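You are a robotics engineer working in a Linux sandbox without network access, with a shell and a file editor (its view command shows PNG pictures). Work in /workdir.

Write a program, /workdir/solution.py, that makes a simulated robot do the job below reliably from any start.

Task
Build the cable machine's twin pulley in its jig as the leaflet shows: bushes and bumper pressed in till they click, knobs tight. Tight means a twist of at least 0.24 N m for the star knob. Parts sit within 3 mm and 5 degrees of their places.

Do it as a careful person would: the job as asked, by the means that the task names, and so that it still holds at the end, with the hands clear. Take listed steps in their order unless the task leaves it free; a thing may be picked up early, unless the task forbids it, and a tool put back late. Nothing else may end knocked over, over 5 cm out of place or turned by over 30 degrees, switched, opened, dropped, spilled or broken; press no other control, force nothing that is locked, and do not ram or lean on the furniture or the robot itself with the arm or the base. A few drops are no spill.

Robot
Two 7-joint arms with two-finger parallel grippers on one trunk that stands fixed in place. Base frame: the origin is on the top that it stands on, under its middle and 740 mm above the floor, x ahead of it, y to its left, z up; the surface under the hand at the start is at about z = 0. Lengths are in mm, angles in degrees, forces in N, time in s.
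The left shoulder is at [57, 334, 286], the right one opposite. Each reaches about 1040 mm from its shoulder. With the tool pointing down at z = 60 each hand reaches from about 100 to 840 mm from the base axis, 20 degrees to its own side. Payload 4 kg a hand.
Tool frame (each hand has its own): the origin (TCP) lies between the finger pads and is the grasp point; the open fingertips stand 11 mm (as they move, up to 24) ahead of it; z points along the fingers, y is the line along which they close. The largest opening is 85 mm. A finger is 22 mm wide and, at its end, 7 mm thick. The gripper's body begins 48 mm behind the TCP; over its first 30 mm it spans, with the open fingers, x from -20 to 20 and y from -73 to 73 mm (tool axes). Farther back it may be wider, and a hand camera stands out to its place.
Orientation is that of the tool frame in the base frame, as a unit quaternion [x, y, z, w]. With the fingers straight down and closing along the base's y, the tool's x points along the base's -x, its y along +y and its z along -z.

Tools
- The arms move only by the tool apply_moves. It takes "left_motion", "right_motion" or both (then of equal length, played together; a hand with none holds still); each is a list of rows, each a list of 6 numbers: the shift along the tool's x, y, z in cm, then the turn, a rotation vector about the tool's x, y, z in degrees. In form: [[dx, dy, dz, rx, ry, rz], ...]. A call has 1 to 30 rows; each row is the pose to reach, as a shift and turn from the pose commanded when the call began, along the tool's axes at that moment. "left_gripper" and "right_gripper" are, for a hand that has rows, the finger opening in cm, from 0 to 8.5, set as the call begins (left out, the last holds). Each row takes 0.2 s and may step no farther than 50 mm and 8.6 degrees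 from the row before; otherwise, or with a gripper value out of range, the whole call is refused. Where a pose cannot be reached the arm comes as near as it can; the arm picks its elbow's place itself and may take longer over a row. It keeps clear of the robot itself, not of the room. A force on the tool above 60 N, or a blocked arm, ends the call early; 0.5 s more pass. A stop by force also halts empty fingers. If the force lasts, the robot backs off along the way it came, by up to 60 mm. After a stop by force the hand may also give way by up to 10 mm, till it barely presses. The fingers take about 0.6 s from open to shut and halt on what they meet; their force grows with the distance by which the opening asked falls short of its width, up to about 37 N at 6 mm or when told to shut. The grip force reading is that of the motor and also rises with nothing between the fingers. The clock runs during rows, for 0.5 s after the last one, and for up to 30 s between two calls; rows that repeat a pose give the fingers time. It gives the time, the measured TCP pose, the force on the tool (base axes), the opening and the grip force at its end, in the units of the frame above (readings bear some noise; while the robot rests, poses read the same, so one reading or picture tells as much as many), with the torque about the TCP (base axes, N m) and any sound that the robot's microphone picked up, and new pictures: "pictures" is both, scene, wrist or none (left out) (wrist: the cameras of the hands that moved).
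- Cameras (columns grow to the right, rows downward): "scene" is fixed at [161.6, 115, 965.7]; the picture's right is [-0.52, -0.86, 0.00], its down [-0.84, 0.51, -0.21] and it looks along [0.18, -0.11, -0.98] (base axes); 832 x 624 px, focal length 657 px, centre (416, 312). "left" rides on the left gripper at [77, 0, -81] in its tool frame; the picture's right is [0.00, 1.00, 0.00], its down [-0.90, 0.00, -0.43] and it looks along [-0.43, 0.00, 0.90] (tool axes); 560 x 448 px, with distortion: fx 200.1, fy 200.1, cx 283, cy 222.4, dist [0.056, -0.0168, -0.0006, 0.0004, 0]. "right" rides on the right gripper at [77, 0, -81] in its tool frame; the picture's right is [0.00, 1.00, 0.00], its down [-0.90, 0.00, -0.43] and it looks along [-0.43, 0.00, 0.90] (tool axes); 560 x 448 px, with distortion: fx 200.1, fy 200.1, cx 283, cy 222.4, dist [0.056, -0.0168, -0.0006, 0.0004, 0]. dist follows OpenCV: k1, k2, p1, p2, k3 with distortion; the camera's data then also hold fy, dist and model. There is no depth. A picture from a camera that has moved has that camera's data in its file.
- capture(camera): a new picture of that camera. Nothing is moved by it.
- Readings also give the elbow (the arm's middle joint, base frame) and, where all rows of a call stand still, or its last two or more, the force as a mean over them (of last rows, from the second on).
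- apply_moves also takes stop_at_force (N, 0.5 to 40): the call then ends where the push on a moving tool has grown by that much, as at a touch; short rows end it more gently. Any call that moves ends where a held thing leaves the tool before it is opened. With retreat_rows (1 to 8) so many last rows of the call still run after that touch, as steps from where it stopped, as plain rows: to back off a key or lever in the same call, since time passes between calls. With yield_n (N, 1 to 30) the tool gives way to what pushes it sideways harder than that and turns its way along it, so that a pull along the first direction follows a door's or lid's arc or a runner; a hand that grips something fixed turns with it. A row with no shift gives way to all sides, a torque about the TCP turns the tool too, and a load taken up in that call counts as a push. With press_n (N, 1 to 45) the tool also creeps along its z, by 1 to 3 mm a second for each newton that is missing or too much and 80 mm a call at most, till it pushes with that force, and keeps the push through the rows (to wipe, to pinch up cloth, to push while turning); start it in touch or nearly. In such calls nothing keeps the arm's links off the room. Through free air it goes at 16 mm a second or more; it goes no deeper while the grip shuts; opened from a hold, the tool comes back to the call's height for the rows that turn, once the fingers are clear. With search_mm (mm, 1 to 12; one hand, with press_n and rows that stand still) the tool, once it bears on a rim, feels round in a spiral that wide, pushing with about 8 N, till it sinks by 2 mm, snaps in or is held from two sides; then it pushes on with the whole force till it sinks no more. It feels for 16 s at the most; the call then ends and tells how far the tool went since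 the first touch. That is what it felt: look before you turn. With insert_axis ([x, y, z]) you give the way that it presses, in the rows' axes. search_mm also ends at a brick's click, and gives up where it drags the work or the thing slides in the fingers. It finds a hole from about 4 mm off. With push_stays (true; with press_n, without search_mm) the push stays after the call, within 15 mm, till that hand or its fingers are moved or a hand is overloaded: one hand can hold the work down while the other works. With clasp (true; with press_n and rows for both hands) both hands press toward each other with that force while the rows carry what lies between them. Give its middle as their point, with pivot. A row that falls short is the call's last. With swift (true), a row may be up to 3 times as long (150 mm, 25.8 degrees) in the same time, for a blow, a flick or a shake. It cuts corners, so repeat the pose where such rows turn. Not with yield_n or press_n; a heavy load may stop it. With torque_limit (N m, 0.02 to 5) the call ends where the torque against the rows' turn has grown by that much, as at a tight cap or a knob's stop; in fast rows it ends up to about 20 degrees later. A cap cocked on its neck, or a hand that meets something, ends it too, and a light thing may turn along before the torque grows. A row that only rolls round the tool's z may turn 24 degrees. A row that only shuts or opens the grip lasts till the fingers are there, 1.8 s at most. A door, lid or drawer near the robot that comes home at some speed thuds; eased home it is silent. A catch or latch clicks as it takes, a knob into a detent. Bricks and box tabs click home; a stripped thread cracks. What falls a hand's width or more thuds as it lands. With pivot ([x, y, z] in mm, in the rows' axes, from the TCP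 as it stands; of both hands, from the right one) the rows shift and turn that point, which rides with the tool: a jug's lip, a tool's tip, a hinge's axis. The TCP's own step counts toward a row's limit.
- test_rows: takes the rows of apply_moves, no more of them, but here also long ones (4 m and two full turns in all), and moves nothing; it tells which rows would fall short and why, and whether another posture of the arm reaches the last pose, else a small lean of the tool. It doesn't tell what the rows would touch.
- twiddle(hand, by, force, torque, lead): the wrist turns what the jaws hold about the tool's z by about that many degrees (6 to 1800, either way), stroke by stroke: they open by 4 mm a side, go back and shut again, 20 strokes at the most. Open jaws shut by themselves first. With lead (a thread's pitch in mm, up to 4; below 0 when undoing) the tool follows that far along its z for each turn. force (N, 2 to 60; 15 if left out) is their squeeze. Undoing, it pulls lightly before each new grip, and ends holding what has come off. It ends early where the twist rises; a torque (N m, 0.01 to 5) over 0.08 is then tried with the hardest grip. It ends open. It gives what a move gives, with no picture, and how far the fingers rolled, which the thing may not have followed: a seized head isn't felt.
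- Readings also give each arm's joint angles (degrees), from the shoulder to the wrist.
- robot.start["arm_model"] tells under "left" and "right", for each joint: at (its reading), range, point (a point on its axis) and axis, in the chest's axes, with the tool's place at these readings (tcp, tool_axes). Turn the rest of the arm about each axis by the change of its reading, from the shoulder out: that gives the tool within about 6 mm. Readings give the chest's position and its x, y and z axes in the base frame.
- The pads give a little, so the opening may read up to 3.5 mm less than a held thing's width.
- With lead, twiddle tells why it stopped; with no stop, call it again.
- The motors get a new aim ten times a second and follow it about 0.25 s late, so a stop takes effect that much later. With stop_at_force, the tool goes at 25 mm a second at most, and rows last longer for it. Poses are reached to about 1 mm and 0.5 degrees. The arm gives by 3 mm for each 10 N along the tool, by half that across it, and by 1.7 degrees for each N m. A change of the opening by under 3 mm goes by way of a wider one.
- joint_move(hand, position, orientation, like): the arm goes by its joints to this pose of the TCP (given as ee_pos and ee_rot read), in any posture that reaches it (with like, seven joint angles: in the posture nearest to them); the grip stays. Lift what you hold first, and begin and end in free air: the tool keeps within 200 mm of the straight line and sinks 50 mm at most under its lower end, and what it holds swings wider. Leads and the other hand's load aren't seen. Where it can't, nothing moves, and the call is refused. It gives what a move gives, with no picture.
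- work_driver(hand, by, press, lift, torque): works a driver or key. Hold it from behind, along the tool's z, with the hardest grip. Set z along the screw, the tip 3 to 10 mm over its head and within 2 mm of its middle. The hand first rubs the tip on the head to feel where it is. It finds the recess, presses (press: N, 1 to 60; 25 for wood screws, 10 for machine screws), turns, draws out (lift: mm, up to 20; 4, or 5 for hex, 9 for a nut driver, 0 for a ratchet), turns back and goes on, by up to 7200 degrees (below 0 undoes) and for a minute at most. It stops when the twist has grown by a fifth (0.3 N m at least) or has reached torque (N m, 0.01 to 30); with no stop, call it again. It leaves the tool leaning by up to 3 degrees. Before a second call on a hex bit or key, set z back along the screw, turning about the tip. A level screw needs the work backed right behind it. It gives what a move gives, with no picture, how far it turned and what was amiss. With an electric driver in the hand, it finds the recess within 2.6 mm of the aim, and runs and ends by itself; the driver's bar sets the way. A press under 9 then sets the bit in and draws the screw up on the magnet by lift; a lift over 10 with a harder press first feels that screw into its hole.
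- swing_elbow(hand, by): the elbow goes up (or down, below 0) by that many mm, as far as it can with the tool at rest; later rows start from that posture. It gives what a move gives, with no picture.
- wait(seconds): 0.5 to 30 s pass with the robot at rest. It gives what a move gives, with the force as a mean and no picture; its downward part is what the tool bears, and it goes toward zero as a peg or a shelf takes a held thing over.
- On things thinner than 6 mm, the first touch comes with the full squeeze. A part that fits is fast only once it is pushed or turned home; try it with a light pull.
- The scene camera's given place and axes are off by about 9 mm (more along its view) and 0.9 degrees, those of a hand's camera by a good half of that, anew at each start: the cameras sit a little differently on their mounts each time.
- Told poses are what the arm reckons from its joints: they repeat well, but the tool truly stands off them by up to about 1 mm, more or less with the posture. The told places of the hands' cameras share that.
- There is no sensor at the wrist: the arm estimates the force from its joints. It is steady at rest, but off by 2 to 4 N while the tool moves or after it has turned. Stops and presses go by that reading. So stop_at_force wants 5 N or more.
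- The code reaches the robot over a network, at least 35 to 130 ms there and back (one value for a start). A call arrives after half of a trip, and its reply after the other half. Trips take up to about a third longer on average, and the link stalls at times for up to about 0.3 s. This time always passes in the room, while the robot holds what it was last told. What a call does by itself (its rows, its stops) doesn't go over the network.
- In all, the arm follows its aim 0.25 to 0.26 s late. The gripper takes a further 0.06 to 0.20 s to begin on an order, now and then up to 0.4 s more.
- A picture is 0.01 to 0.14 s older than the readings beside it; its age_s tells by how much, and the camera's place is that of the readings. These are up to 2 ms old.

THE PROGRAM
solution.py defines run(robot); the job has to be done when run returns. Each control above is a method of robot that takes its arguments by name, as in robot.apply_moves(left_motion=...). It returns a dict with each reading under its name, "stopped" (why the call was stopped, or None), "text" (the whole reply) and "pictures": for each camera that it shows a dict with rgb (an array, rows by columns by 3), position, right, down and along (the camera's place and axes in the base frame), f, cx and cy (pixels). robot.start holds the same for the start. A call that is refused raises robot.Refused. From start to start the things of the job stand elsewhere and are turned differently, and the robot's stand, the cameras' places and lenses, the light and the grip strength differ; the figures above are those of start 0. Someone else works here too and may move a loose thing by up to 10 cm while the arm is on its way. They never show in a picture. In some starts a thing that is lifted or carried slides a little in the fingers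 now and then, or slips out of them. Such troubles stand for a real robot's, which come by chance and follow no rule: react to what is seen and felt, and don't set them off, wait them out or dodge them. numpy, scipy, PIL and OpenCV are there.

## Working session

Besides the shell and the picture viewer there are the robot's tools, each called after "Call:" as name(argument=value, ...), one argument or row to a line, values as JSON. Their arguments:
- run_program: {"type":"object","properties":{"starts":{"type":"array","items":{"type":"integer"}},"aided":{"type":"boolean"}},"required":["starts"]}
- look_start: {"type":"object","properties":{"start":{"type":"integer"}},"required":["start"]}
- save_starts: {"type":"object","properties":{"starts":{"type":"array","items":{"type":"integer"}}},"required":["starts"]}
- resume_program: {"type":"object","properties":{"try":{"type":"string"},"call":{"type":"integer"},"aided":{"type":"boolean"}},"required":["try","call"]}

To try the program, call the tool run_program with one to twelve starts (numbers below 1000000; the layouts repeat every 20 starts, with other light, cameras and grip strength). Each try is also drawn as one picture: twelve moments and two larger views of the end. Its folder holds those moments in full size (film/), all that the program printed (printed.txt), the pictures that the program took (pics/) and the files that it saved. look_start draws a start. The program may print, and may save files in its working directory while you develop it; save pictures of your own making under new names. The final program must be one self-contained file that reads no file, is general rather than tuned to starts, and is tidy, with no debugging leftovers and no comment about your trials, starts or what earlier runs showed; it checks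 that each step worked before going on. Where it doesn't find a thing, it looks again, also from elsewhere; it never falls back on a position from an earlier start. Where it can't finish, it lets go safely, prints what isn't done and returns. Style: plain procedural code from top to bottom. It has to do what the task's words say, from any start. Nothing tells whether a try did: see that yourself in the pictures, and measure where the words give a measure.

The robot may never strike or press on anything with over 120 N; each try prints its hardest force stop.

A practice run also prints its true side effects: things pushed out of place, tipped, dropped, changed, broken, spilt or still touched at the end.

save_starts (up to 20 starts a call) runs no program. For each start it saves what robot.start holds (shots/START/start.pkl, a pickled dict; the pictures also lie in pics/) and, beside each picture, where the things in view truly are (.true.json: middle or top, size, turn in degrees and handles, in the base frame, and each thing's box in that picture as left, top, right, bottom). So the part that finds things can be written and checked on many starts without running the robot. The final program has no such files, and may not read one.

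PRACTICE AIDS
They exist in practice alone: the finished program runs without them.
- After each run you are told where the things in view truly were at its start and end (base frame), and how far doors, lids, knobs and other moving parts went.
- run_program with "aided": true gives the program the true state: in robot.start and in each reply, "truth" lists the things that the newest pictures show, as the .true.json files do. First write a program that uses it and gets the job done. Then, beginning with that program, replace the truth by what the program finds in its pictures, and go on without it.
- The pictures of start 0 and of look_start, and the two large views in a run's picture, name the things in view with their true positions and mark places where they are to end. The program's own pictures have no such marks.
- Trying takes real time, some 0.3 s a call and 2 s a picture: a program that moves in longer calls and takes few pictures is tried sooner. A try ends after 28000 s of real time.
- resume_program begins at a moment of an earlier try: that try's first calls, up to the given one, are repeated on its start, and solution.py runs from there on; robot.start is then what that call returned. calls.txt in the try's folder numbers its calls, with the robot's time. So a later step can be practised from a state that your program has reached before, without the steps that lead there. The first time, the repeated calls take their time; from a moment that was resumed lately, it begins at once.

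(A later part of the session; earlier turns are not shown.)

View /workdir/v/m.png

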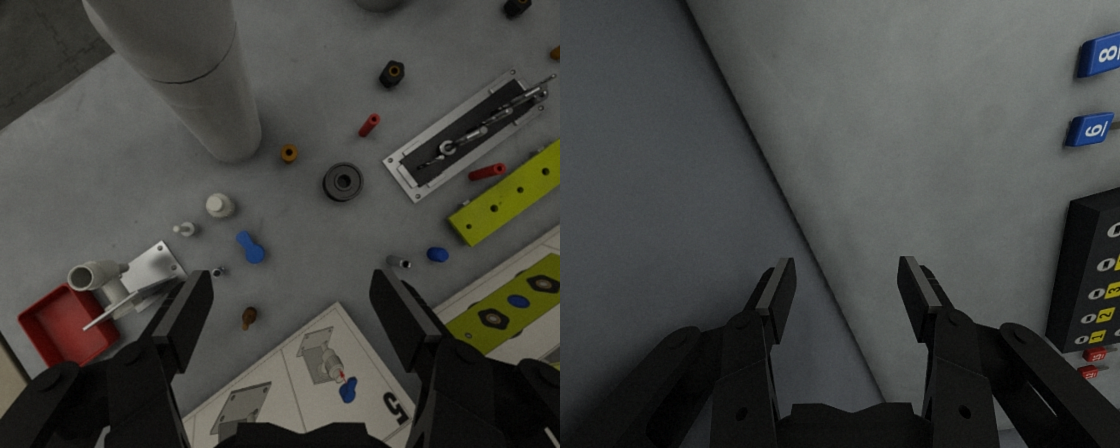

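```bash
cd /workdir; ls; cat build.sh final.sh; wc -l src/*.py; cat src/a_head.py src/b_move.py src/c_camera.py
```

```text
__pycache__
build.sh
dev
final.sh
pics
runs
shots
solution.py
src
start0
truth.py
v
#!/bin/sh
cd /workdir && cat src/*.py dev/rec.py > solution.py && python3 -m py_compile solution.py
#!/bin/sh
# tidy build: src without the log( lines
cd /workdir && cat src/*.py | grep -v '^ *log(' > solution.py && python3 -m py_compile solution.py && grep -nE 'truth|log\(|open\(' solution.py; wc -l solution.py
   66 src/a_head.py
  155 src/b_move.py
   91 src/c_camera.py
  107 src/d_plates.py
  177 src/e_parts.py
  120 src/f_room.py
  125 src/g_survey.py
  342 src/h_handle.py
  233 src/i_fit.py
 1416 total
"""Builds the twin pulley in its jig: spacers, wheels, bushes, tubes, cover, knobs, bumper."""
import cv2
import numpy as np
from scipy import ndimage
from scipy.optimize import least_squares
from scipy.spatial.transform import Rotation

SIDE = {"left": 1, "right": -1}
OTHER = {"left": "right", "right": "left"}
SHOULDER = {"left": np.array([57.0, 334.0, 286.0]), "right": np.array([57.0, -334.0, 286.0])}
CAMERA_MOUNT = np.array([77.0, 0.0, -81.0])
UP = np.array([0.0, 0.0, 1.0])

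PLATE = (212.0, 52.0)                   # length and width of the frame's plate and of the cover
JIG = (248.0, 84.0)
PLATE_HEIGHTS = {"frame": (5.0, 10.0), "cover": (12.0, 17.0)}
POSTS = {-91.0: 56.0, -46.0: 71.0, 0.0: 64.0, 46.0: 71.0, 91.0: 56.0}     # place along the frame: height of the top
COVER_HOLES = {-91.0: 3.75, -46.0: 5.5, 0.0: 4.5, 46.0: 5.5, 91.0: 3.75}  # place along the cover: radius

# For each kind of part: its height, width and bore; how high on it the fingertips grip; how high its
# foot is when it is let go and when it is fitted; its colour; its section from foot to top and the
# round edges that show from above, both as (height, radius); and the zones of its top as
# (inner radius, outer radius, colour). A part with a "tilt" lies with its top that much raised.
PARTS = {
    "short spacer": {"height": 10, "width": 21, "bore": 11, "grip": 2, "release": 10, "seat": 10, "colour": "grey",
                     "section": [(0, 5.5), (0, 10.5), (10, 10.5), (10, 5.5)],
                     "rings": [(10, 10.5), (10, 5.5)],
                     "zones": [(6.5, 9.5, "grey"), (12, 17, "grey")]},
    "wheel": {"height": 20, "width": 57, "bore": 18, "grip": 3, "release": 20, "seat": 20, "colour": "dim",
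              "section": [(0, 9), (0, 28.5), (20, 28.5), (20, 9)],
              "rings": [(20, 28.5), (20, 28.5), (20, 9.0)],
              "zones": [(0, 27, "dim"), (32, 40, "grey")]},
    "bush": {"height": 28, "width": 24, "bore": 10.5, "grip": 10, "release": 33, "seat": 21, "colour": "brass", "tilt": 10,
             "section": [(0, 5.6), (0, 8.8), (20, 8.8), (20, 12), (28, 12), (28, 5.2)],
             "rings": [(28, 12.0), (28, 5.0)],
             "zones": [(0, 3.5, "dark"), (6.5, 11, "brass")]},
    "long spacer": {"height": 39, "width": 15.5, "bore": 8.5, "grip": 20, "release": 10, "seat": 10, "colour": "grey",
                    "section": [(0, 4.4), (0, 7.5), (39, 7.5), (39, 4.4)],
                    "rings": [(39, 7.5), (39, 4.4), (39, 4.4)],
                    "zones": [(0, 3, "dark"), (5.5, 11, "grey")]},
    "guard": {"height": 39, "width": 15.5, "bore": 7, "grip": 20, "release": 10, "seat": 10, "colour": "red",
              "section": [(0, 3.6), (0, 7.7), (39, 7.7), (39, 3.6)],
              "rings": [(39, 7.7), (39, 3.6)],
              "zones": [(0, 2.5, "dark"), (4.5, 7, "red")]},
    "knob": {"height": 18, "width": 32, "bore": 10, "grip": 3, "release": 64, "seat": 54, "colour": "dim",
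             "section": [(0, 5), (0, 9), (5, 9), (5, 15.5), (18, 15.5), (18, 7.6), (18, 5)],
             "rings": [(18, 7.6), (18, 5.0)],
             "zones": [(0, 3.5, "dark"), (5.5, 7, "brass"), (9.5, 13, "dim")]},
    "bumper": {"height": 18, "width": 21, "bore": 0, "grip": 2.5, "release": 55, "seat": 55, "colour": "blue",
               "section": [(0, 4.2), (0, 10.6), (13, 10.6), (18, 8)],
               "rings": [(18, 8.0), (13, 10.6), (0, 10.6)],
               "zones": [(0, 8, "blue"), (16, 20, "grey")]},
}
COVER = {"height": 5, "width": PLATE[1], "bore": 9, "grip": -9, "release": 49, "seat": 49}

# The leaflet's order: which part goes on the post at which place along the frame.
STEPS = [("short spacer", -46.0), ("short spacer", 46.0), ("wheel", -46.0), ("wheel", 46.0),
         ("bush", -46.0), ("bush", 46.0), ("long spacer", 0.0), ("guard", -91.0), ("guard", 91.0),
         ("cover", 0.0), ("knob", -46.0), ("knob", 46.0), ("bumper", 0.0)]
KNOB_TIGHT = 0.24       # the least twist that counts as tight
KNOB_TORQUE = 0.35      # the twist aimed at
KNOB_PITCH = 1.5
TURNING_PITCH = -30.0   # a fallen part is grasped at this lean and put down a quarter turn further on

state = {}


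# ---------------------------------------------------------------- moving the arms
# A pose is [x, y, z, yaw, pitch]: the tool points down, is turned by yaw about the
# vertical and leans by pitch about the line along which the fingers close.

def about_z(degrees):
    return Rotation.from_euler("z", degrees, degrees=True).as_matrix()


def tool_axes(yaw, pitch=0.0):
    return about_z(yaw) @ np.diag([-1.0, 1.0, -1.0]) @ Rotation.from_euler("y", pitch, degrees=True).as_matrix()


def unit(vectors):
    return vectors / np.linalg.norm(vectors, axis=-1, keepdims=True)


def wrap(degrees, period=360.0):
    return (degrees + period / 2) % period - period / 2


def tip_reach(opening):
    """How far the fingertips stand ahead of the TCP at this opening."""
    return np.sqrt(57.1 ** 2 - (opening / 2 - 5.1) ** 2) - 32.3


def call(control, **arguments):
    reply = getattr(state["robot"], control)(**arguments)
    if "left_ee_pos" in reply:
        state["reply"] = reply
    return reply


def reading(hand, name):
    return state["reply"][f"{hand}_{name}"]


def tool(hand):
    """The measured place and axes of the tool."""
    place = np.array(reading(hand, "ee_pos"), float) + state["offset"][hand]
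    return place, Rotation.from_quat(reading(hand, "ee_rot")).as_matrix()


def azimuth(hand, point):
    return np.degrees(np.arctan2(point[1] - SHOULDER[hand][1], point[0] - SHOULDER[hand][0]))


def from_shoulder(hand, point):
    return np.linalg.norm(np.asarray(point)[:2] - SHOULDER[hand][:2])


def pose(hand):
    """The measured pose, with the yaw counted the way the wrist is wound."""
    place, axes = tool(hand)
    yaw = np.degrees(np.arctan2(-axes[0, 1], axes[1, 1]))
    pitch = np.degrees(np.arctan2(axes[2, 0], -axes[2, 2]))
    wound = azimuth(hand, place) + SIDE[hand] * (158 - reading(hand, "joint angles")[6])
    return np.r_[place, wound + wrap(yaw - wound), pitch]


def raised(start, z):
    return np.r_[start[:2], z, start[3:]]


def in_steps(start, path, step, turn=8.0):
    """Cuts a path of poses into steps of at most so many mm and degrees."""
    steps = []
    for goal in path:
        change = np.asarray(goal, float) - start
        rolls_only = np.linalg.norm(change[:3]) < 1e-6 and abs(change[4]) < 1e-6 and abs(start[4]) < 1e-6
        count = max(np.linalg.norm(change[:3]) / step, np.hypot(*change[3:]) / (2.5 * turn if rolls_only else turn), 1)
        count = int(np.ceil(count - 0.01))
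        steps += [start + change * (i + 1) / count for i in range(count)]
        start = start + change
    return steps


def as_rows(hand, poses):
    """Poses in the base frame as rows from where the tool stands."""
    place, axes = tool(hand)
    rows, before = [], np.zeros(3)
    for goal in poses:
        turn = Rotation.from_matrix(axes.T @ tool_axes(goal[3], goal[4])).as_rotvec(degrees=True)
        other_way = turn * (1 - 360 / max(np.linalg.norm(turn), 1e-9))
        before = min((turn, other_way), key=lambda way: np.linalg.norm(way - before))
        rows.append([float(value) for value in np.r_[axes.T @ (goal[:3] - place) / 10, before]])
    return rows


def move(hand, *path, opening=None, step=45.0, turn=8.0, rest=0, **options):
    """Moves along a path of poses; the reply tells whether the call was stopped on the way."""
    steps = in_steps(pose(hand), path, step, turn)
    steps += steps[-1:] * rest
    if opening is not None:
        options[f"{hand}_gripper"] = float(np.clip(opening, 0, 85)) / 10
    while steps:
        part, steps = steps[:30], steps[30:]
        reply = call("apply_moves", **{f"{hand}_motion": as_rows(hand, part)}, **options)
        if reply["stopped"] or not arrived(hand, part[-1]):
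            break
        steps = in_steps(pose(hand), steps, step, turn)
    return reply


def arrived(hand, goal):
    error = np.abs(pose(hand) - goal)
    return error[:3].max() < 6 and max(abs(wrap(error[3])), error[4]) < 3


def settle(hand, goal):
    """Takes out what is left over after a long move."""
    for _ in range(3):
        error = np.abs(pose(hand) - goal)
        if error[:2].max() < 0.2 and error[2] < 0.6 and error[3:].max() < 0.2:
            break
        move(hand, goal, rest=1)


def move_both(goals):
    """Moves both hands at once, each straight to its pose."""
    starts = {hand: pose(hand) for hand in goals}
    count = max(len(in_steps(starts[hand], [goals[hand]], 45.0)) for hand in goals)
    for first in range(0, count, 30):
        shares = np.arange(first + 1, min(first + 30, count) + 1) / count
        call("apply_moves", **{f"{hand}_motion": as_rows(hand, [starts[hand] + (goals[hand] - starts[hand]) * share
                                                               for share in shares]) for hand in goals})


def reachable(hand, *path):
    steps = in_steps(pose(hand), path, 150.0, 45.0)
    return "fall short" not in state["robot"].test_rows(**{f"{hand}_motion": as_rows(hand, steps[:30])})["text"]


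def take_posture(hand, goal, angles):
    """Goes straight up, clear of all that stands on the bench, then by the joints into a known posture."""
    if pose(hand)[2] < goal[2] - 10:
        move(hand, raised(pose(hand), goal[2]))
    try:
        call("joint_move", hand=hand, position=[float(value) for value in goal[:3]], like=angles,
             orientation=[float(value) for value in Rotation.from_matrix(tool_axes(*goal[3:])).as_quat()])
    except state["robot"].Refused:
        move(hand, goal)
    if np.linalg.norm(pose(hand)[:3] - goal[:3]) > 30:
        raise RuntimeError(f"the {hand} arm is held up")


def park(hand):
    """Takes the arm out of the other's way."""
    goal = np.array([340.0, SIDE[hand] * 620.0, 365.0, SIDE[hand] * 120.0, 0.0])
    start = pose(hand)
    if np.linalg.norm(start[:3] - goal[:3]) > 20:
        if start[2] < 340:
            move(hand, [min(max(start[0], 330), 380), start[1], 365, start[3], 0])
        take_posture(hand, goal, [-87, 22, -59, 84, 19, 85, 88])



# ---------------------------------------------------------------- pictures

def as_view(hand, picture):
    """A hand camera's picture, scaled so that the bench is a grey of 1, with the gripper masked out."""
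    told = Rotation.from_matrix(np.array([picture["right"], picture["down"], picture["along"]], float).T).as_matrix()
    image = picture["rgb"].astype(np.float32)
    view = {"hand": hand, "place": np.array(picture["position"], float), "axes": told,
            "focal": np.array([picture["f"], picture.get("fy", picture["f"])]),
            "middle": np.array([picture["cx"], picture["cy"]]), "distortion": picture.get("dist", [0] * 5),
            "image": image / np.median(image[:250:3, ::3].reshape(-1, 3), axis=0).astype(np.float32),
            "clear": np.ones(image.shape[:2], np.uint8)}
    view["tool_axes"] = tool(hand)[1]
    view["tool_place"] = view["place"] - view["tool_axes"] @ CAMERA_MOUNT
    half, tip = reading(hand, "opening") / 2, tip_reach(reading(hand, "opening"))
    for side in (-1, 1):
        finger = [[x, side * (half + y), tip + z] for x in (-11, 11) for y in (0, 8) for z in (0, -60)]
        link = [[x, side * y, z] for x in (-14, 14) for y, z in ((half + 2, tip - 38), (half + 30, tip - 34), (80, -62), (5, -62))]
        for shape in (finger, link):
            hide(view, view["tool_place"] + np.array(shape) @ view["tool_axes"].T, 9)
    view["clear"][395:] = 0
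    return view


def look(hand):
    return as_view(hand, call("capture", camera=hand)["pictures"][hand])


def camera(view, mount=None):
    """The camera's place and axes, with the error of its mount taken out."""
    mount = state["mount"][view["hand"]] if mount is None else mount
    return view["place"] + view["axes"] @ mount[:3], view["axes"] @ Rotation.from_rotvec(np.radians(mount[3:])).as_matrix()


def project(view, points, mount=None):
    place, axes = camera(view, mount)
    seen = (np.asarray(points, float) - place) @ axes
    x, y = (np.clip(seen[..., i] / np.maximum(seen[..., 2], 1e-3), -1.7, 1.7) for i in (0, 1))
    k1, k2, p1, p2, k3 = view["distortion"]
    r2 = np.minimum(x * x + y * y, 3.5)
    gain = 1 + r2 * (k1 + r2 * (k2 + r2 * k3))
    bent = [x * gain + 2 * p1 * x * y + p2 * (r2 + 2 * x * x), y * gain + p1 * (r2 + 2 * y * y) + 2 * p2 * x * y]
    return np.stack(bent, -1) * view["focal"] + view["middle"]


def hide(view, points, margin):
    """Masks out what a convex thing with these corners covers."""
    hull = cv2.convexHull(project(view, points).astype(np.int32))
    cv2.fillConvexPoly(view["clear"], hull, 0)
    cv2.polylines(view["clear"], [hull], True, 0, 2 * margin)


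def sample(view, pixels):
    """The colours at a two-dimensional array of pixels, and whether each is in clear sight."""
    pixels = pixels.astype(np.float32)
    colours = cv2.remap(view["image"], pixels, None, cv2.INTER_CUBIC, borderMode=cv2.BORDER_REPLICATE)
    return colours, cv2.remap(view["clear"], pixels, None, cv2.INTER_NEAREST) > 0


def grid(middle, half, step):
    """Points of a level patch; the first index runs along x, the second along y."""
    half = np.broadcast_to(half, 2)
    xs, ys = (middle[i] + step * np.arange(-int(half[i] / step), int(half[i] / step) + 1) for i in (0, 1))
    return np.stack(np.meshgrid(xs, ys, indexing="ij"), -1)


def at_height(points, z):
    points = np.asarray(points, float)[..., :2]
    return np.concatenate([points, np.broadcast_to(z, points.shape[:-1])[..., None]], -1)


def from_above(view, patch, z):
    """The picture as seen from straight above on a level patch at this height."""
    return sample(view, project(view, at_height(patch, z)))


def tint(colours, name):
    """How surely, from 0 to 1, the colours are of the named kind."""
    red, green, blue = (np.maximum(colours[..., i], 0) for i in range(3))
    top = np.maximum(np.maximum(red, green), blue) + 0.12
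    if name == "dark":
        return np.clip((0.85 - top) / 0.3, 0, 1)
    if name in ("grey", "dim"):
        plain = np.clip((0.3 - (top - 0.12 - np.minimum(np.minimum(red, green), blue)) / top) / 0.15, 0, 1)
        return plain * np.clip((top - 0.35) / 0.2 if name == "grey" else (1.05 - top) / 0.3, 0, 1)
    margin = {"red": np.minimum(red - green - 0.15 * top, 0.3 * top + 2 * (blue - green)),
              "blue": blue - np.maximum(red, green) - 0.05 * top,
              "brass": np.minimum(1.5 * (green - blue), 1.5 * (red - green)),
              "lime": np.minimum(green - blue - 0.2 * top, 0.45 * top + 2 * (green - red))}[name]
    return np.clip(margin / top / 0.25, 0, 1)
```

```bash
cd /workdir; cat src/d_plates.py src/e_parts.py
```

```text
# ---------------------------------------------------------------- the frame and the cover
# A plate's place is [x, y, heading]; its long side runs along the heading.

def on_plate(plate, along, across=0.0):
    cos, sin = np.cos(np.radians(plate[2])), np.sin(np.radians(plate[2]))
    return np.stack([plate[0] + along * cos - across * sin, plate[1] + along * sin + across * cos], -1)


def plate_coordinates(plate, points):
    return (np.asarray(points, float)[..., :2] - plate[:2]) @ about_z(plate[2])[:2, :2]


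def spot_plate(views, name, z):
    """Roughly where a dark (frame) or lime (cover) oblong lies, or None."""
    patch = grid((400, 0), (400, 560), 4.0)
    total, count = 0.0, 0.0
    for view in views:
        colours, clear = from_above(view, patch, z)
        total, count = total + (2 * tint(colours, "dark" if name == "frame" else "lime") - 1) * clear, count + clear
    evidence = (total / np.maximum(count, 1)).astype(np.float32)
    best, found = 0.5, None
    for heading in range(0, 180, 3):
        along, across = np.abs(np.moveaxis(plate_coordinates(np.array([0, 0, heading]), grid((0, 0), 130, 4.0)), -1, 0))
        inside = (along < PLATE[0] / 2) & (across < PLATE[1] / 2)
        border = (along < PLATE[0] / 2 + 18) & (across < PLATE[1] / 2 + 18) & ~inside
        score = cv2.filter2D(evidence, -1, (inside / inside.sum() - border / border.sum()).astype(np.float32) / 2)
        if score.max() > best:
            best, found = score.max(), np.r_[patch[np.unravel_index(score.argmax(), score.shape)], heading]
    return found


def plate_outline(name):
    """Points on a plate's outline and holes, with the way out of the plate, as along and across."""
    length, width = PLATE
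    along, across = np.linspace(-0.47, 0.47, 40) * length, np.linspace(-0.4, 0.4, 12) * width
    outline = [[s, side * width / 2, 0, side] for side in (-1, 1) for s in along]
    outline += [[side * length / 2, t, side, 0] for side in (-1, 1) for t in across]
    if name == "cover":
        ways = [(np.cos(angle), np.sin(angle)) for angle in np.arange(10) * np.pi / 5]
        outline += [[s + radius * c, radius * d, -c, -d] for s, radius in COVER_HOLES.items() for c, d in ways]
    return np.array(outline, float)


def find_edges(view, name, plate, heights, reach):
    """Where the picture shows the plate's edges, within reach (mm) of where they are expected."""
    outline = plate_outline(name)
    points = on_plate(plate, outline[:, 0], outline[:, 1])
    ways = on_plate(np.r_[0, 0, plate[2]], outline[:, 2], outline[:, 3])
    facing = ((camera(view)[0][:2] - points) * ways).sum(1) > 0
    hole = np.abs(outline[:, 0]) / PLATE[0] + np.abs(outline[:, 1]) / PLATE[1] < 0.49
    behind_lugs = (np.abs(outline[:, 0]) > 58) & (name == "frame")
    z = np.where(facing, *heights)
    shifts = np.linspace(-1, 1, 61) * (reach + 3)
    line = project(view, at_height(points[:, None] + shifts[:, None] * ways[:, None], z[:, None]))
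    colours, clear = sample(view, line)
    level = np.minimum(colours.mean(-1), 1.3) if name == "frame" else 2.0 * (colours[..., 2] - colours[..., :2].mean(-1))
    slope = ndimage.gaussian_filter1d(level, 0.7 / (shifts[1] - shifts[0]), axis=1, order=1, mode="nearest")
    allowed = np.abs(shifts) <= np.where(hole, min(reach, 2.5), reach)[:, None]
    rows, peak = np.arange(len(line)), np.where(allowed, slope, -1).argmax(1)
    weight = np.maximum(slope - 0.6 * slope[rows, peak, None], 0) * (np.abs(shifts - shifts[peak, None]) < 2.5)
    pixels = (line * weight[..., None]).sum(1) / (weight.sum(1)[:, None] + 1e-9)
    tangent = project(view, at_height(points + ways[:, ::-1] * [0.2, -0.2], z)) - line[:, 30]
    normals = tangent[:, ::-1] * [1, -1] / (np.linalg.norm(tangent, axis=1)[:, None] + 1e-9)
    normals *= np.sign((normals * (line[:, 31] - line[:, 30])).sum(1))[:, None]
    good = clear.all(1) & (slope[rows, peak] / (shifts[1] - shifts[0]) > 0.08) & ~(facing & (hole | behind_lugs))
    good &= ~hole | (reach < 4)
    return outline[good], z[good], pixels[good], normals[good]


def edge_misfit(view, edges, plate, mount, bleed):
    """How many pixels each edge is off, where the plate's colour spreads by bleed pixels in the picture."""
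    outline, z, pixels, normals = edges
    expected = project(view, at_height(on_plate(plate, outline[:, 0], outline[:, 1]), z), mount)
    return ((expected - pixels) * normals).sum(1) + bleed


def calibrate(hand, views):
    """Fits the camera's mount and the places of both plates to pictures taken from several sides."""
    names = ("frame", "cover")
    guess = np.r_[state["mount"][hand], state["frame"], state["cover"], 0, 0]
    for reach in (14, 8, 4, 2.5, 2):
        state["mount"][hand] = guess[:6]
        edges = [(view, i, find_edges(view, name, guess[6 + 3 * i:9 + 3 * i], PLATE_HEIGHTS[name], reach))
                 for view in views for i, name in enumerate(names)]

        def misfit(x):
            return np.concatenate([edge_misfit(view, found, x[6 + 3 * i:9 + 3 * i], x[:6], x[12 + i])
                                   for view, i, found in edges] + [x[:6] / [10, 10, 10, 1, 1, 1], x[12:]])

        fit = least_squares(misfit, guess, loss="cauchy", f_scale=max(reach / 6, 0.4))
        guess = fit.x
    state["mount"][hand] = guess[:6]
    state["frame"], state["cover"] = guess[6:9], guess[9:12]
    return len(fit.fun) > 400 and np.median(np.abs(fit.fun)) < 0.6


def fit_plate(view, name, guess, heights, reaches):
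    """The exact place of a plate that lies near the guess, and the share of its outline that shows there."""
    guess = np.r_[guess, 0]
    for reach in reaches:
        edges = find_edges(view, name, guess[:3], heights, reach)
        fit = least_squares(lambda x: np.r_[edge_misfit(view, edges, x[:3], None, x[3]), x[3]], guess,
                            loss="cauchy", f_scale=max(reach / 6, 0.4))
        guess = fit.x
    return guess[:3], (np.abs(fit.fun) < 1).sum() / len(plate_outline(name))


# ---------------------------------------------------------------- finding the loose parts

def edge_directions(colours, step):
    """Each point's edge as a vector at twice the edge's angle, so that both ways of a step count alike."""
    image = np.sqrt(np.clip(colours, 0.02, 1.6))
    dx, dy = (ndimage.gaussian_filter(image, (0.6 / step, 0.6 / step, 0), order=order) / step
              for order in ((1, 0, 0), (0, 1, 0)))
    xx, yy, xy = (dx * dx).sum(-1), (dy * dy).sum(-1), (dx * dy).sum(-1)
    size = np.sqrt(xx + yy) + 1e-6
    return np.stack([xx - yy, 2 * xy], -1) / (size * (size + 0.05))[..., None]


def round_mean(field, step, inner, outer):
    """The mean of a field over a ring round each point; of edge directions, how well they follow the ring."""
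    x, y = np.moveaxis(grid((0, 0), outer + step, step), -1, 0)
    radius, angle = np.hypot(x, y), np.arctan2(y, x)
    ring = np.clip((outer - radius) / step + 0.5, 0, 1) * np.clip((radius - inner) / step + 0.5 + (inner <= 0), 0, 1)
    ring /= ring.sum()
    if field.ndim == 2:
        return cv2.filter2D(field, -1, ring, borderType=cv2.BORDER_CONSTANT)
    return sum(cv2.filter2D(field[..., i], -1, ring * wave(2 * angle), borderType=cv2.BORDER_CONSTANT)
               for i, wave in enumerate((np.cos, np.sin)))


def level_evidence(views, patch, z, tints):
    """Edges and colours on a level patch, averaged over the views that see each point, the nearer ones more."""
    step = patch[1, 0, 0] - patch[0, 0, 0]
    sums, total = {name: 0.0 for name in ("edges", *tints)}, 1e-9
    for view in views:
        colours, clear = from_above(view, patch, z)
        offsets = at_height(patch, z) - camera(view)[0]
        weight = (clear * (offsets[..., 2] * 300) ** 2 / (offsets ** 2).sum(-1) ** 2).astype(np.float32)
        total = total + weight
        sums["edges"] = sums["edges"] + edge_directions(colours, step) * weight[..., None]
        for name in tints:
            sums[name] = sums[name] + tint(colours, name) * weight
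    return {name: np.asarray(field / (total[..., None] if name == "edges" else total), np.float32) for name, field in sums.items()}


def part_scores(views, kind, patch, lift=0.0):
    """How well the edges and how well the colours speak for such a part standing at each point."""
    part, step = PARTS[kind], patch[1, 0, 0] - patch[0, 0, 0]
    tints = {name for _, _, name in part["zones"]}
    levels = {z: level_evidence(views, patch, z + lift, tints if z == part["height"] else ()) for z in {z for z, _ in part["rings"]}}
    edges = np.mean([round_mean(levels[z]["edges"], step, radius - step / 2, radius + step / 2) for z, radius in part["rings"]], 0)
    zones = [round_mean(levels[part["height"]][name], step, inner, outer) for inner, outer, name in part["zones"]]
    return edges, zones


def likeness(views, kind, patch, lift=0.0):
    edges, zones = part_scores(views, kind, patch, lift)
    return np.clip(edges, 0, 1) * np.prod([np.clip(zone / 0.7, 0, 1) for zone in zones], 0)


def peaks(score, patch, least):
    tops = np.argwhere((score == ndimage.maximum_filter(score, 9)) & (score > least))
    return sorted(((float(score[i, j]), patch[i, j]) for i, j in tops), key=lambda peak: -peak[0])


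def pinpoint(views, kind, near, lift=0.0, reach=5.0):
    """The exact place of a part that stands near this point, and how much it looks like that part."""
    size = max(outer for _, outer, _ in PARTS[kind]["zones"])
    patch = grid(near, reach + size + 4, 0.4)
    score = likeness(views, kind, patch, lift) * (np.linalg.norm(patch - near[:2], axis=-1) <= reach)
    weight = np.maximum(score - 0.85 * score.max(), 0) + 1e-12
    weight *= np.linalg.norm(patch - patch.reshape(-1, 2)[score.argmax()], axis=-1) < 2
    return (patch * weight[..., None]).sum((0, 1)) / weight.sum(), float(score.max())


def on_jig(points, margin=0.0):
    return (np.abs(plate_coordinates(state["frame"], points)) < np.array(JIG) / 2 + margin).all(-1)


def on_cover(points, margin=0.0):
    return (np.abs(plate_coordinates(state["cover"], points)) < np.array(PLATE) / 2 + margin).all(-1)


def find_parts(views):
    """All that looks like a standing part, the likeliest first; each spot goes to the kind that suits it best."""
    patch = grid((300, state["frame"][1]), (330, 460), 1.5)
    spots = [(score, kind, place) for kind in PARTS
             for score, place in peaks(likeness(views, kind, patch), patch, 0.24)
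             if not on_jig(place) and not on_cover(place, -6)]
    found = []
    for _, kind, place in sorted(spots, key=lambda spot: -spot[0] * (0.85 if "spacer" in spot[1] else 1)):
        if all(np.linalg.norm(place - part["place"]) > PARTS[part["kind"]]["width"] / 2 + 5 for part in found):
            found.append({"kind": kind, "place": place, "axis": UP})
    return found


# ---------------------------------------------------------------- telling how a part lies
# A part's axis points from its foot to its top.

def upright(part):
    return part["axis"][2] > 0.9


def lying(part):
    return abs(part["axis"][2]) < 0.9


def section(kind):
    """The part's section, as (along its axis, radius) from its middle."""
    return np.array(PARTS[kind]["section"], float) - [PARTS[kind]["height"] / 2, 0]


def middle_height(kind, axis):
    along, radius = section(kind).T
    return (radius * np.hypot(*axis[:2]) - along * axis[2]).max()


def like_ends(kind):
    return np.array_equal(section(kind), section(kind)[::-1] * [-1, 1])


def lying_axis(kind, heading):
    tilt, heading = np.radians([PARTS[kind].get("tilt", 0), heading])
    return np.r_[np.cos(tilt) * np.cos(heading), np.cos(tilt) * np.sin(heading), np.sin(tilt)]


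def ways_to_rest(kind):
    """The axes with which a part may rest on the bench; one with like ends is never upside down."""
    axes = [lying_axis(kind, heading) for heading in range(0, 360, 10)]
    return [UP] + axes[:18] if like_ends(kind) else [UP, -UP] + axes


def visible_edges(kind, axis, eye):
    """Points on the rims and sides that show from the direction eye, about the part's middle, and the way each edge runs."""
    corners, across = section(kind), unit(np.cross(axis, eye))
    faces, points, ways = np.diff(corners, axis=0), [], []
    for i, (along, radius) in enumerate(corners):
        angles = np.linspace(0, 2 * np.pi, int(3 * radius), endpoint=False)[:, None]
        out = np.cos(angles) * across + np.sin(angles) * np.cross(axis, across)
        beside = faces[max(i - 1, 0):i + 1]
        facing = [(rise * out - spread * axis) @ eye > 0.05 * np.hypot(rise, spread) for rise, spread in beside]
        hollow = len(beside) == 2 and np.linalg.det(beside) > 0
        out = out[np.all(facing, 0) if hollow else np.any(facing, 0)]
        points.append(along * axis + radius * out)
        ways.append(np.cross(axis, out))
    for corner, face in zip(corners, faces):
        count = int(face[0] * np.linalg.norm(np.cross(axis, eye)) / 2)
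        line = corner + (np.arange(count)[:, None] + 0.5) / max(count, 1) * face
        for side in (-1, 1):
            points.append(line @ [axis, side * across])
            ways.append(np.tile(face @ [axis, side * across], (count, 1)))
    return np.concatenate(points), unit(np.concatenate(ways))


def match_shape(views, kind, axis, near, reach):
    """How well the edges and the colour of a part that rests this way fit the pictures near a point, and where best."""
    middle = np.r_[near, middle_height(kind, axis)]
    middles = at_height(grid(near, reach, 1.0).reshape(-1, 2), middle[2])
    edges, colour, count = 0.0, 0.0, 0
    for view in views:
        if "edges" not in view:
            view["edges"] = edge_directions(view["image"], 1.0).astype(np.float32)
        points, ways = visible_edges(kind, axis, unit(camera(view)[0] - middle))
        right, down = unit(project(view, middle + points + 0.1 * ways) - project(view, middle + points)).T
        pixels = project(view, middles[:, None] + points).astype(np.float32)
        seen, clear = cv2.remap(view["edges"], pixels, None, cv2.INTER_LINEAR), sample(view, pixels)[1]
        inside = sample(view, project(view, middles[:, None] + 0.75 * points))[0]
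        edges = edges + ((seen[..., 0] * (right ** 2 - down ** 2) - seen[..., 1] * 2 * right * down) * clear).sum(1)
        colour = colour + (tint(inside, PARTS[kind]["colour"]) * clear).sum(1)
        count = count + clear.sum(1)
    count = np.maximum(count, 50)
    score = edges / count * np.minimum(colour / count / 0.4, 1)
    return float(score.max()), middles[score.argmax(), :2]


def identify(views, kinds, near):
    """Which of these kinds of part is near the point, and how it rests; or None."""
    matches = [(*match_shape(views, kind, axis, near, 12), kind, axis) for kind in kinds for axis in ways_to_rest(kind)]
    score, place, kind, axis = max(matches, key=lambda match: match[0])
    log('identify', near, [(round(m[0], 2), m[2], m[3]) for m in sorted(matches, key=lambda m: -m[0])[:4]], place, truth(kind, place))
    return {"kind": kind, "place": place, "axis": axis} if score > (0.27 if abs(axis[2]) < 0.9 else 0.36) else None
```

```bash
cd /workdir; cat src/f_room.py src/g_survey.py
```

```text
# ---------------------------------------------------------------- what stands in the way

BENCH = grid((350, 0), (420, 640), 2.0)
LEVELS = np.array([0, 6, 11, 19, 29, 40, 51, 60, 72, 90, 110, 135, 160, 200, 240, 270])


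def extent(part):
    """The radius and the height of the room that a part takes up."""
    width, height = PARTS[part["kind"]]["width"], PARTS[part["kind"]]["height"]
    return (np.hypot(width, height) / 2, width) if lying(part) else (width / 2, height)


def odd_pixels(view):
    """Where the picture shows anything but bare bench."""
    image = cv2.GaussianBlur(view["image"], (0, 0), 1.0)
    level = image.mean(-1) + 0.15
    colour = np.abs(image - image.mean(-1, keepdims=True)).sum(-1) / level
    slope = np.hypot(cv2.Sobel(level, -1, 1, 0), cv2.Sobel(level, -1, 0, 1)) / 8 / level
    odd = ((colour > 0.13) | (slope > 0.03) | (level < 0.55)).astype(np.uint8)
    return cv2.morphologyEx(odd, cv2.MORPH_CLOSE, cv2.getStructuringElement(cv2.MORPH_ELLIPSE, (9, 9)))


def map_bench(views, parts):
    """Notes the heights of the leaflets, which lean back, and of all other things that are not the job's."""
    odd, warmth, count = 0, 0.0, 0
    for view in views:
        pixels = project(view, at_height(BENCH, 2.0)).astype(np.float32)
        colours, clear = sample(view, pixels)
        odd = odd + cv2.remap(odd_pixels(view), pixels, None, cv2.INTER_NEAREST) * clear
        warmth = warmth + np.clip((colours[..., 0] - colours[..., 2]) / (colours.mean(-1) + 0.05), 0, 0.12) * clear
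        count = count + clear
    known = on_jig(BENCH, 7) | on_cover(BENCH, 12)
    for part in parts:
        known |= np.linalg.norm(BENCH - part["place"], axis=-1) < extent(part)[0] + 11
    clutter = ndimage.binary_fill_holes((odd >= 0.8 * count) & ~known) & ~known
    state["clutter"] = ndimage.binary_opening(clutter, np.ones((3, 3)))
    paper = (ndimage.uniform_filter(warmth / np.maximum(count, 1), 3) > 0.06) & ~known & (BENCH[..., 0] > state["frame"][0])
    labels, _ = ndimage.label(ndimage.binary_opening(ndimage.binary_closing(paper, np.ones((3, 3))), np.ones((11, 11))))
    sizes = np.bincount(labels.ravel())
    depth = 2.0 * np.cumsum(np.maximum.accumulate((labels > 0) & (sizes[labels] > 2500), axis=0), axis=0)
    state["leaflets"] = np.minimum(depth * np.tan(np.radians(70)), 268)


def cell(points):
    """The indices of points on the map of the bench."""
    cells = np.round((points[..., :2] - BENCH[0, 0]) / 2).astype(int).clip(0, np.array(BENCH.shape[:2]) - 1)
    return cells[..., 0], cells[..., 1]


def in_the_open(point):
    """Whether a point is in reach and not on a leaflet."""
    return state["leaflets"][cell(point)] < 40 and min(from_shoulder(hand, point) for hand in SIDE) < 720


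def free_room(without=None):
    """For each of the levels, how far each point of the bench is from anything that reaches higher."""
    heights = np.maximum(state["leaflets"], 50.0 * (state["clutter"] & (state["leaflets"] == 0)))
    along, across = np.abs(np.moveaxis(plate_coordinates(state["frame"], BENCH), -1, 0))
    heights[on_jig(BENCH)] = 10
    heights[(along < 100) & (across < 8)] = 71
    if "wheel" in state["fitted"]:
        heights[np.hypot(along - 46, across) < 29] = 50
    if "cover" in state["fitted"]:
        heights[(along < PLATE[0] / 2) & (across < PLATE[1] / 2)] = 71
    along, across = np.abs(np.moveaxis(plate_coordinates(state["supports"], BENCH), -1, 0))
    heights[(np.abs(along - 66) < 6) & (across < 33)] = 17
    if without != "cover" and "cover" not in state["fitted"]:
        heights[on_cover(BENCH)] = 17
    from_mast = np.linalg.norm(BENCH, axis=-1)
    heights[from_mast < 50] = 89
    heights[(BENCH[..., 0] < 77) & (np.abs(BENCH[..., 1]) < 26)] = 115
    heights[from_mast < 28] = 1000
    for part in state["loose"]:
        if part is not without:
            radius, top = extent(part)
            heights[np.linalg.norm(BENCH - part["place"], axis=-1) < radius + 1] = top
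    return np.array([2.0 * cv2.distanceTransform((heights <= level).astype(np.uint8), cv2.DIST_L2, 5) - 1
                     for level in LEVELS])


def gripper_points(opening):
    """Points on the underside of the fingers, the palm, the wrist and the camera, in the tool's frame."""
    half, tip = opening / 2, tip_reach(opening)
    outline = [(half, tip), (half + 4, tip), (half + 7, tip), (half + 10, tip - 15), (half + 14, tip - 32),
               (half + 22, tip - 38), (half + 30, tip - 50), (half + 31, tip - 60), (0, -48), (half / 2, -48)]
    points = [[x, side * y, z] for y, z in outline for x in (-11, -4, 4, 11) for side in (-1, 1)]
    points += [[x, y, -48] for x in (-20, 20) for y in np.linspace(-1, 1, 9) * (half + 30)]
    points += [[48 * np.cos(angle), 48 * np.sin(angle), z] for angle in np.arange(16) * np.pi / 8 for z in (-78, -150, -230)]
    points += [[x, y, z] for x, z in ((58, -70), (80, -76), (102, -88), (90, -125)) for y in (-24, 0, 24)]
    return np.array(points, float)


def room_at(room, points):
    level = np.searchsorted(LEVELS, points[..., 2] - 2, side="right").clip(1) - 1
    return np.where(points[..., 2] < 0, -1, room[(level, *cell(points))])


def clearance(room, poses, opening):
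    """The least distance between the gripper and anything on the bench, over these poses."""
    points = gripper_points(opening)
    return min(room_at(room, place[:3] + points @ tool_axes(*place[3:]).T).min() for place in np.array(poses, float))


def route(hand, goal, room, opening, *beyond):
    """A path in free air from where the hand is to a pose, from which the poses beyond are in reach; or None."""
    start, goal = pose(hand), np.array(goal, float)
    hubs = [[state["frame"][0] - 40, (start[1] + goal[1]) / 2], [340, SIDE[hand] * 120], [340, goal[1]]]
    for z in dict.fromkeys([max(start[2], goal[2]), max(goal[2], 150.0), 310.0]):
        first, last = raised(start, z), raised(goal, z)
        ways = [[], [np.r_[first[:3], last[3:]]], [np.r_[last[:3], first[3:]]]]
        ways += [[np.r_[hub, z, first[3:]], np.r_[hub, z, last[3:]]] for hub in hubs]
        ways = [way for way in ways if clearance(room, in_steps(first, [*way, last, goal], 15.0, 6.0), opening) > 12]
        for way in ways[::3]:
            path = [first, *way, last, goal]
            path = [step for before, step in zip([start, *path], path) if np.abs(step - before).max() > 1] or [goal]
            if reachable(hand, *path, *beyond):
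                return path
    return None


# ---------------------------------------------------------------- looking over the bench

def use(hand):
    """Parks the other arm and brings this one over the jig, in its working posture."""
    side, (x, y, _) = SIDE[hand], state["frame"]
    if state["working"] != hand:
        park(OTHER[hand])
        take_posture(hand, np.array([330, side * 60, 330, side * 90, 0]), [-2, 20, -65, 90, 19, 82, 26])
        state["working"] = hand
    elif pose(hand)[2] < 190:
        move(hand, raised(pose(hand), 190))


def stand_ready():
    """Both hands high over the bench, each on its own side."""
    for hand in sorted(SIDE, key=lambda name: name != state["working"]):
        take_posture(hand, np.array([360, SIDE[hand] * 220, 365, SIDE[hand] * 45, 0]), [-40, 14, -75, 93, 15, 86, 95])
    state["working"] = None


def find_jig():
    """Finds the frame and the cover from high up."""
    views = []
    for x, y, pitch in ((340, 170, 15), (300, 300, 25), (440, 170, 0)):
        move_both({hand: np.array([x, SIDE[hand] * y, 365, SIDE[hand] * 35, pitch]) for hand in SIDE})
        for hand in SIDE:
            views.append(look(hand))
            state["offset"][hand] += views[-1]["tool_place"] - tool(hand)[0]
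        state["frame"], state["cover"] = spot_plate(views, "frame", 10), spot_plate(views, "cover", 15)
        if state["frame"] is not None and state["cover"] is not None:
            return
    raise RuntimeError("the frame or the cover is not to be seen")


def bench_views(elsewhere=False):
    """Eight pictures that between them show the bench from several sides."""
    x, y, _ = state["frame"]
    stands = [(260, 140, 35, 28), (x + 30, 140, 35, 0), (x + 30, 330, 35, 0), (260, 330, 35, 28)]
    if elsewhere:
        stands = [(300, 190, 10, 35), (x - 20, 190, 75, 0), (x - 10, 290, 110, 0), (290, 290, 70, 20)]
    views = []
    for ahead, aside, yaw, pitch in stands:
        move_both({hand: np.array([ahead, y + SIDE[hand] * aside, 220, SIDE[hand] * yaw, pitch]) for hand in SIDE})
        views += [look(hand) for hand in SIDE]
    return views


def missing():
    """The kinds of which fewer parts are known than are still wanted."""
    return [kind for kind in PARTS if sum(part["kind"] == kind for part in state["loose"]) < state["wanted"].count(kind)]


def take_stock(views):
    """Notes where the wanted parts stand, and what else is on the bench."""
    found = find_parts(views)
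    map_bench(views, found)
    for part in found:
        if part["kind"] in missing() and in_the_open(part["place"]):
            state["loose"].append(part)
    map_bench(views, state["loose"])
    state["first_clutter"] = ndimage.binary_dilation(state["clutter"], iterations=3)


def examine(spot):
    """Looks closely at a spot from three sides, and notes a missing part that is there."""
    hand = min(SIDE, key=lambda name: abs(from_shoulder(name, spot) - 460))
    easy = SHOULDER[hand][:2] + [370, -SIDE[hand] * 220]
    use(hand)
    room, views = free_room(), []
    for turn in (70, 160, 250):
        for share in (0, 0.25, 0.5):
            point = spot + share * (easy - spot)
            path = route(hand, np.r_[point, 110 + 120 * share, azimuth(hand, point) + SIDE[hand] * turn, 0], room, 60)
            if path:
                move(hand, *path, opening=60, rest=2)
                views.append(look(hand))
                break
    part = identify(views, missing(), spot) if views else None
    if part:
        state["loose"].append(part)


def new_spots():
    """The middles of the things of a part's size that weren't on the bench at first."""
    labels, count = ndimage.label(state["clutter"] & ~state["first_clutter"])
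    blobs = [BENCH[labels == label] for label in range(1, count + 1)]
    return [blob.mean(0) for blob in blobs if 20 < len(blob) < 1200]


def survey(elsewhere=False):
    """Looks the bench over again, and closely at whatever may be a part that has moved or fallen."""
    stand_ready()
    views = bench_views(elsewhere)
    map_bench(views, state["loose"])
    spots = [part["place"] for part in find_parts(views) if part["kind"] in missing()]
    if state["lost_at"] is not None:
        spots = sorted(spots + new_spots(), key=lambda spot: np.linalg.norm(spot - state["lost_at"]))
    spots = [spot for spot in spots if in_the_open(spot)]
    log('survey', missing(), np.round(spots[:6]).tolist())
    seen = [part["place"] for part in state["loose"]]
    for spot in spots[:12]:
        if missing() and all(np.linalg.norm(spot - other) > 12 for other in seen):
            examine(spot)
            seen.append(spot)
    map_bench(views, state["loose"])


def calibrate_cameras(views):
    """Each hand looks at the frame and the cover from three sides."""
    for hand, side in SIDE.items():
        use(hand)
        x, y, _ = state["frame"]
        close = []
        for goal in ([x + 30, y, 140, side * 10, 0], [x - 50, y, 140, side * 180, 0], [x, y + side * 20, 130, side * 90, 0]):
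            move(hand, goal, rest=2)
            close.append(look(hand))
        if not calibrate(hand, [view for view in views if view["hand"] == hand] + close):
            raise RuntimeError(f"the {hand} camera's pictures don't fit the frame and the cover")
        state["frame"][2] = wrap(state["frame"][2] - 90, 180) + 90
        exact, share = fit_plate(close[-1], "frame", state["frame"], PLATE_HEIGHTS["frame"], (2, 2))
        state["frame_for"][hand] = exact if share > 0.5 else state["frame"].copy()
        state["supports"] = state["cover"].copy()
        log('calib', hand, state["mount"][hand], state["frame"], exact, share, state["cover"], state["offset"][hand])
```

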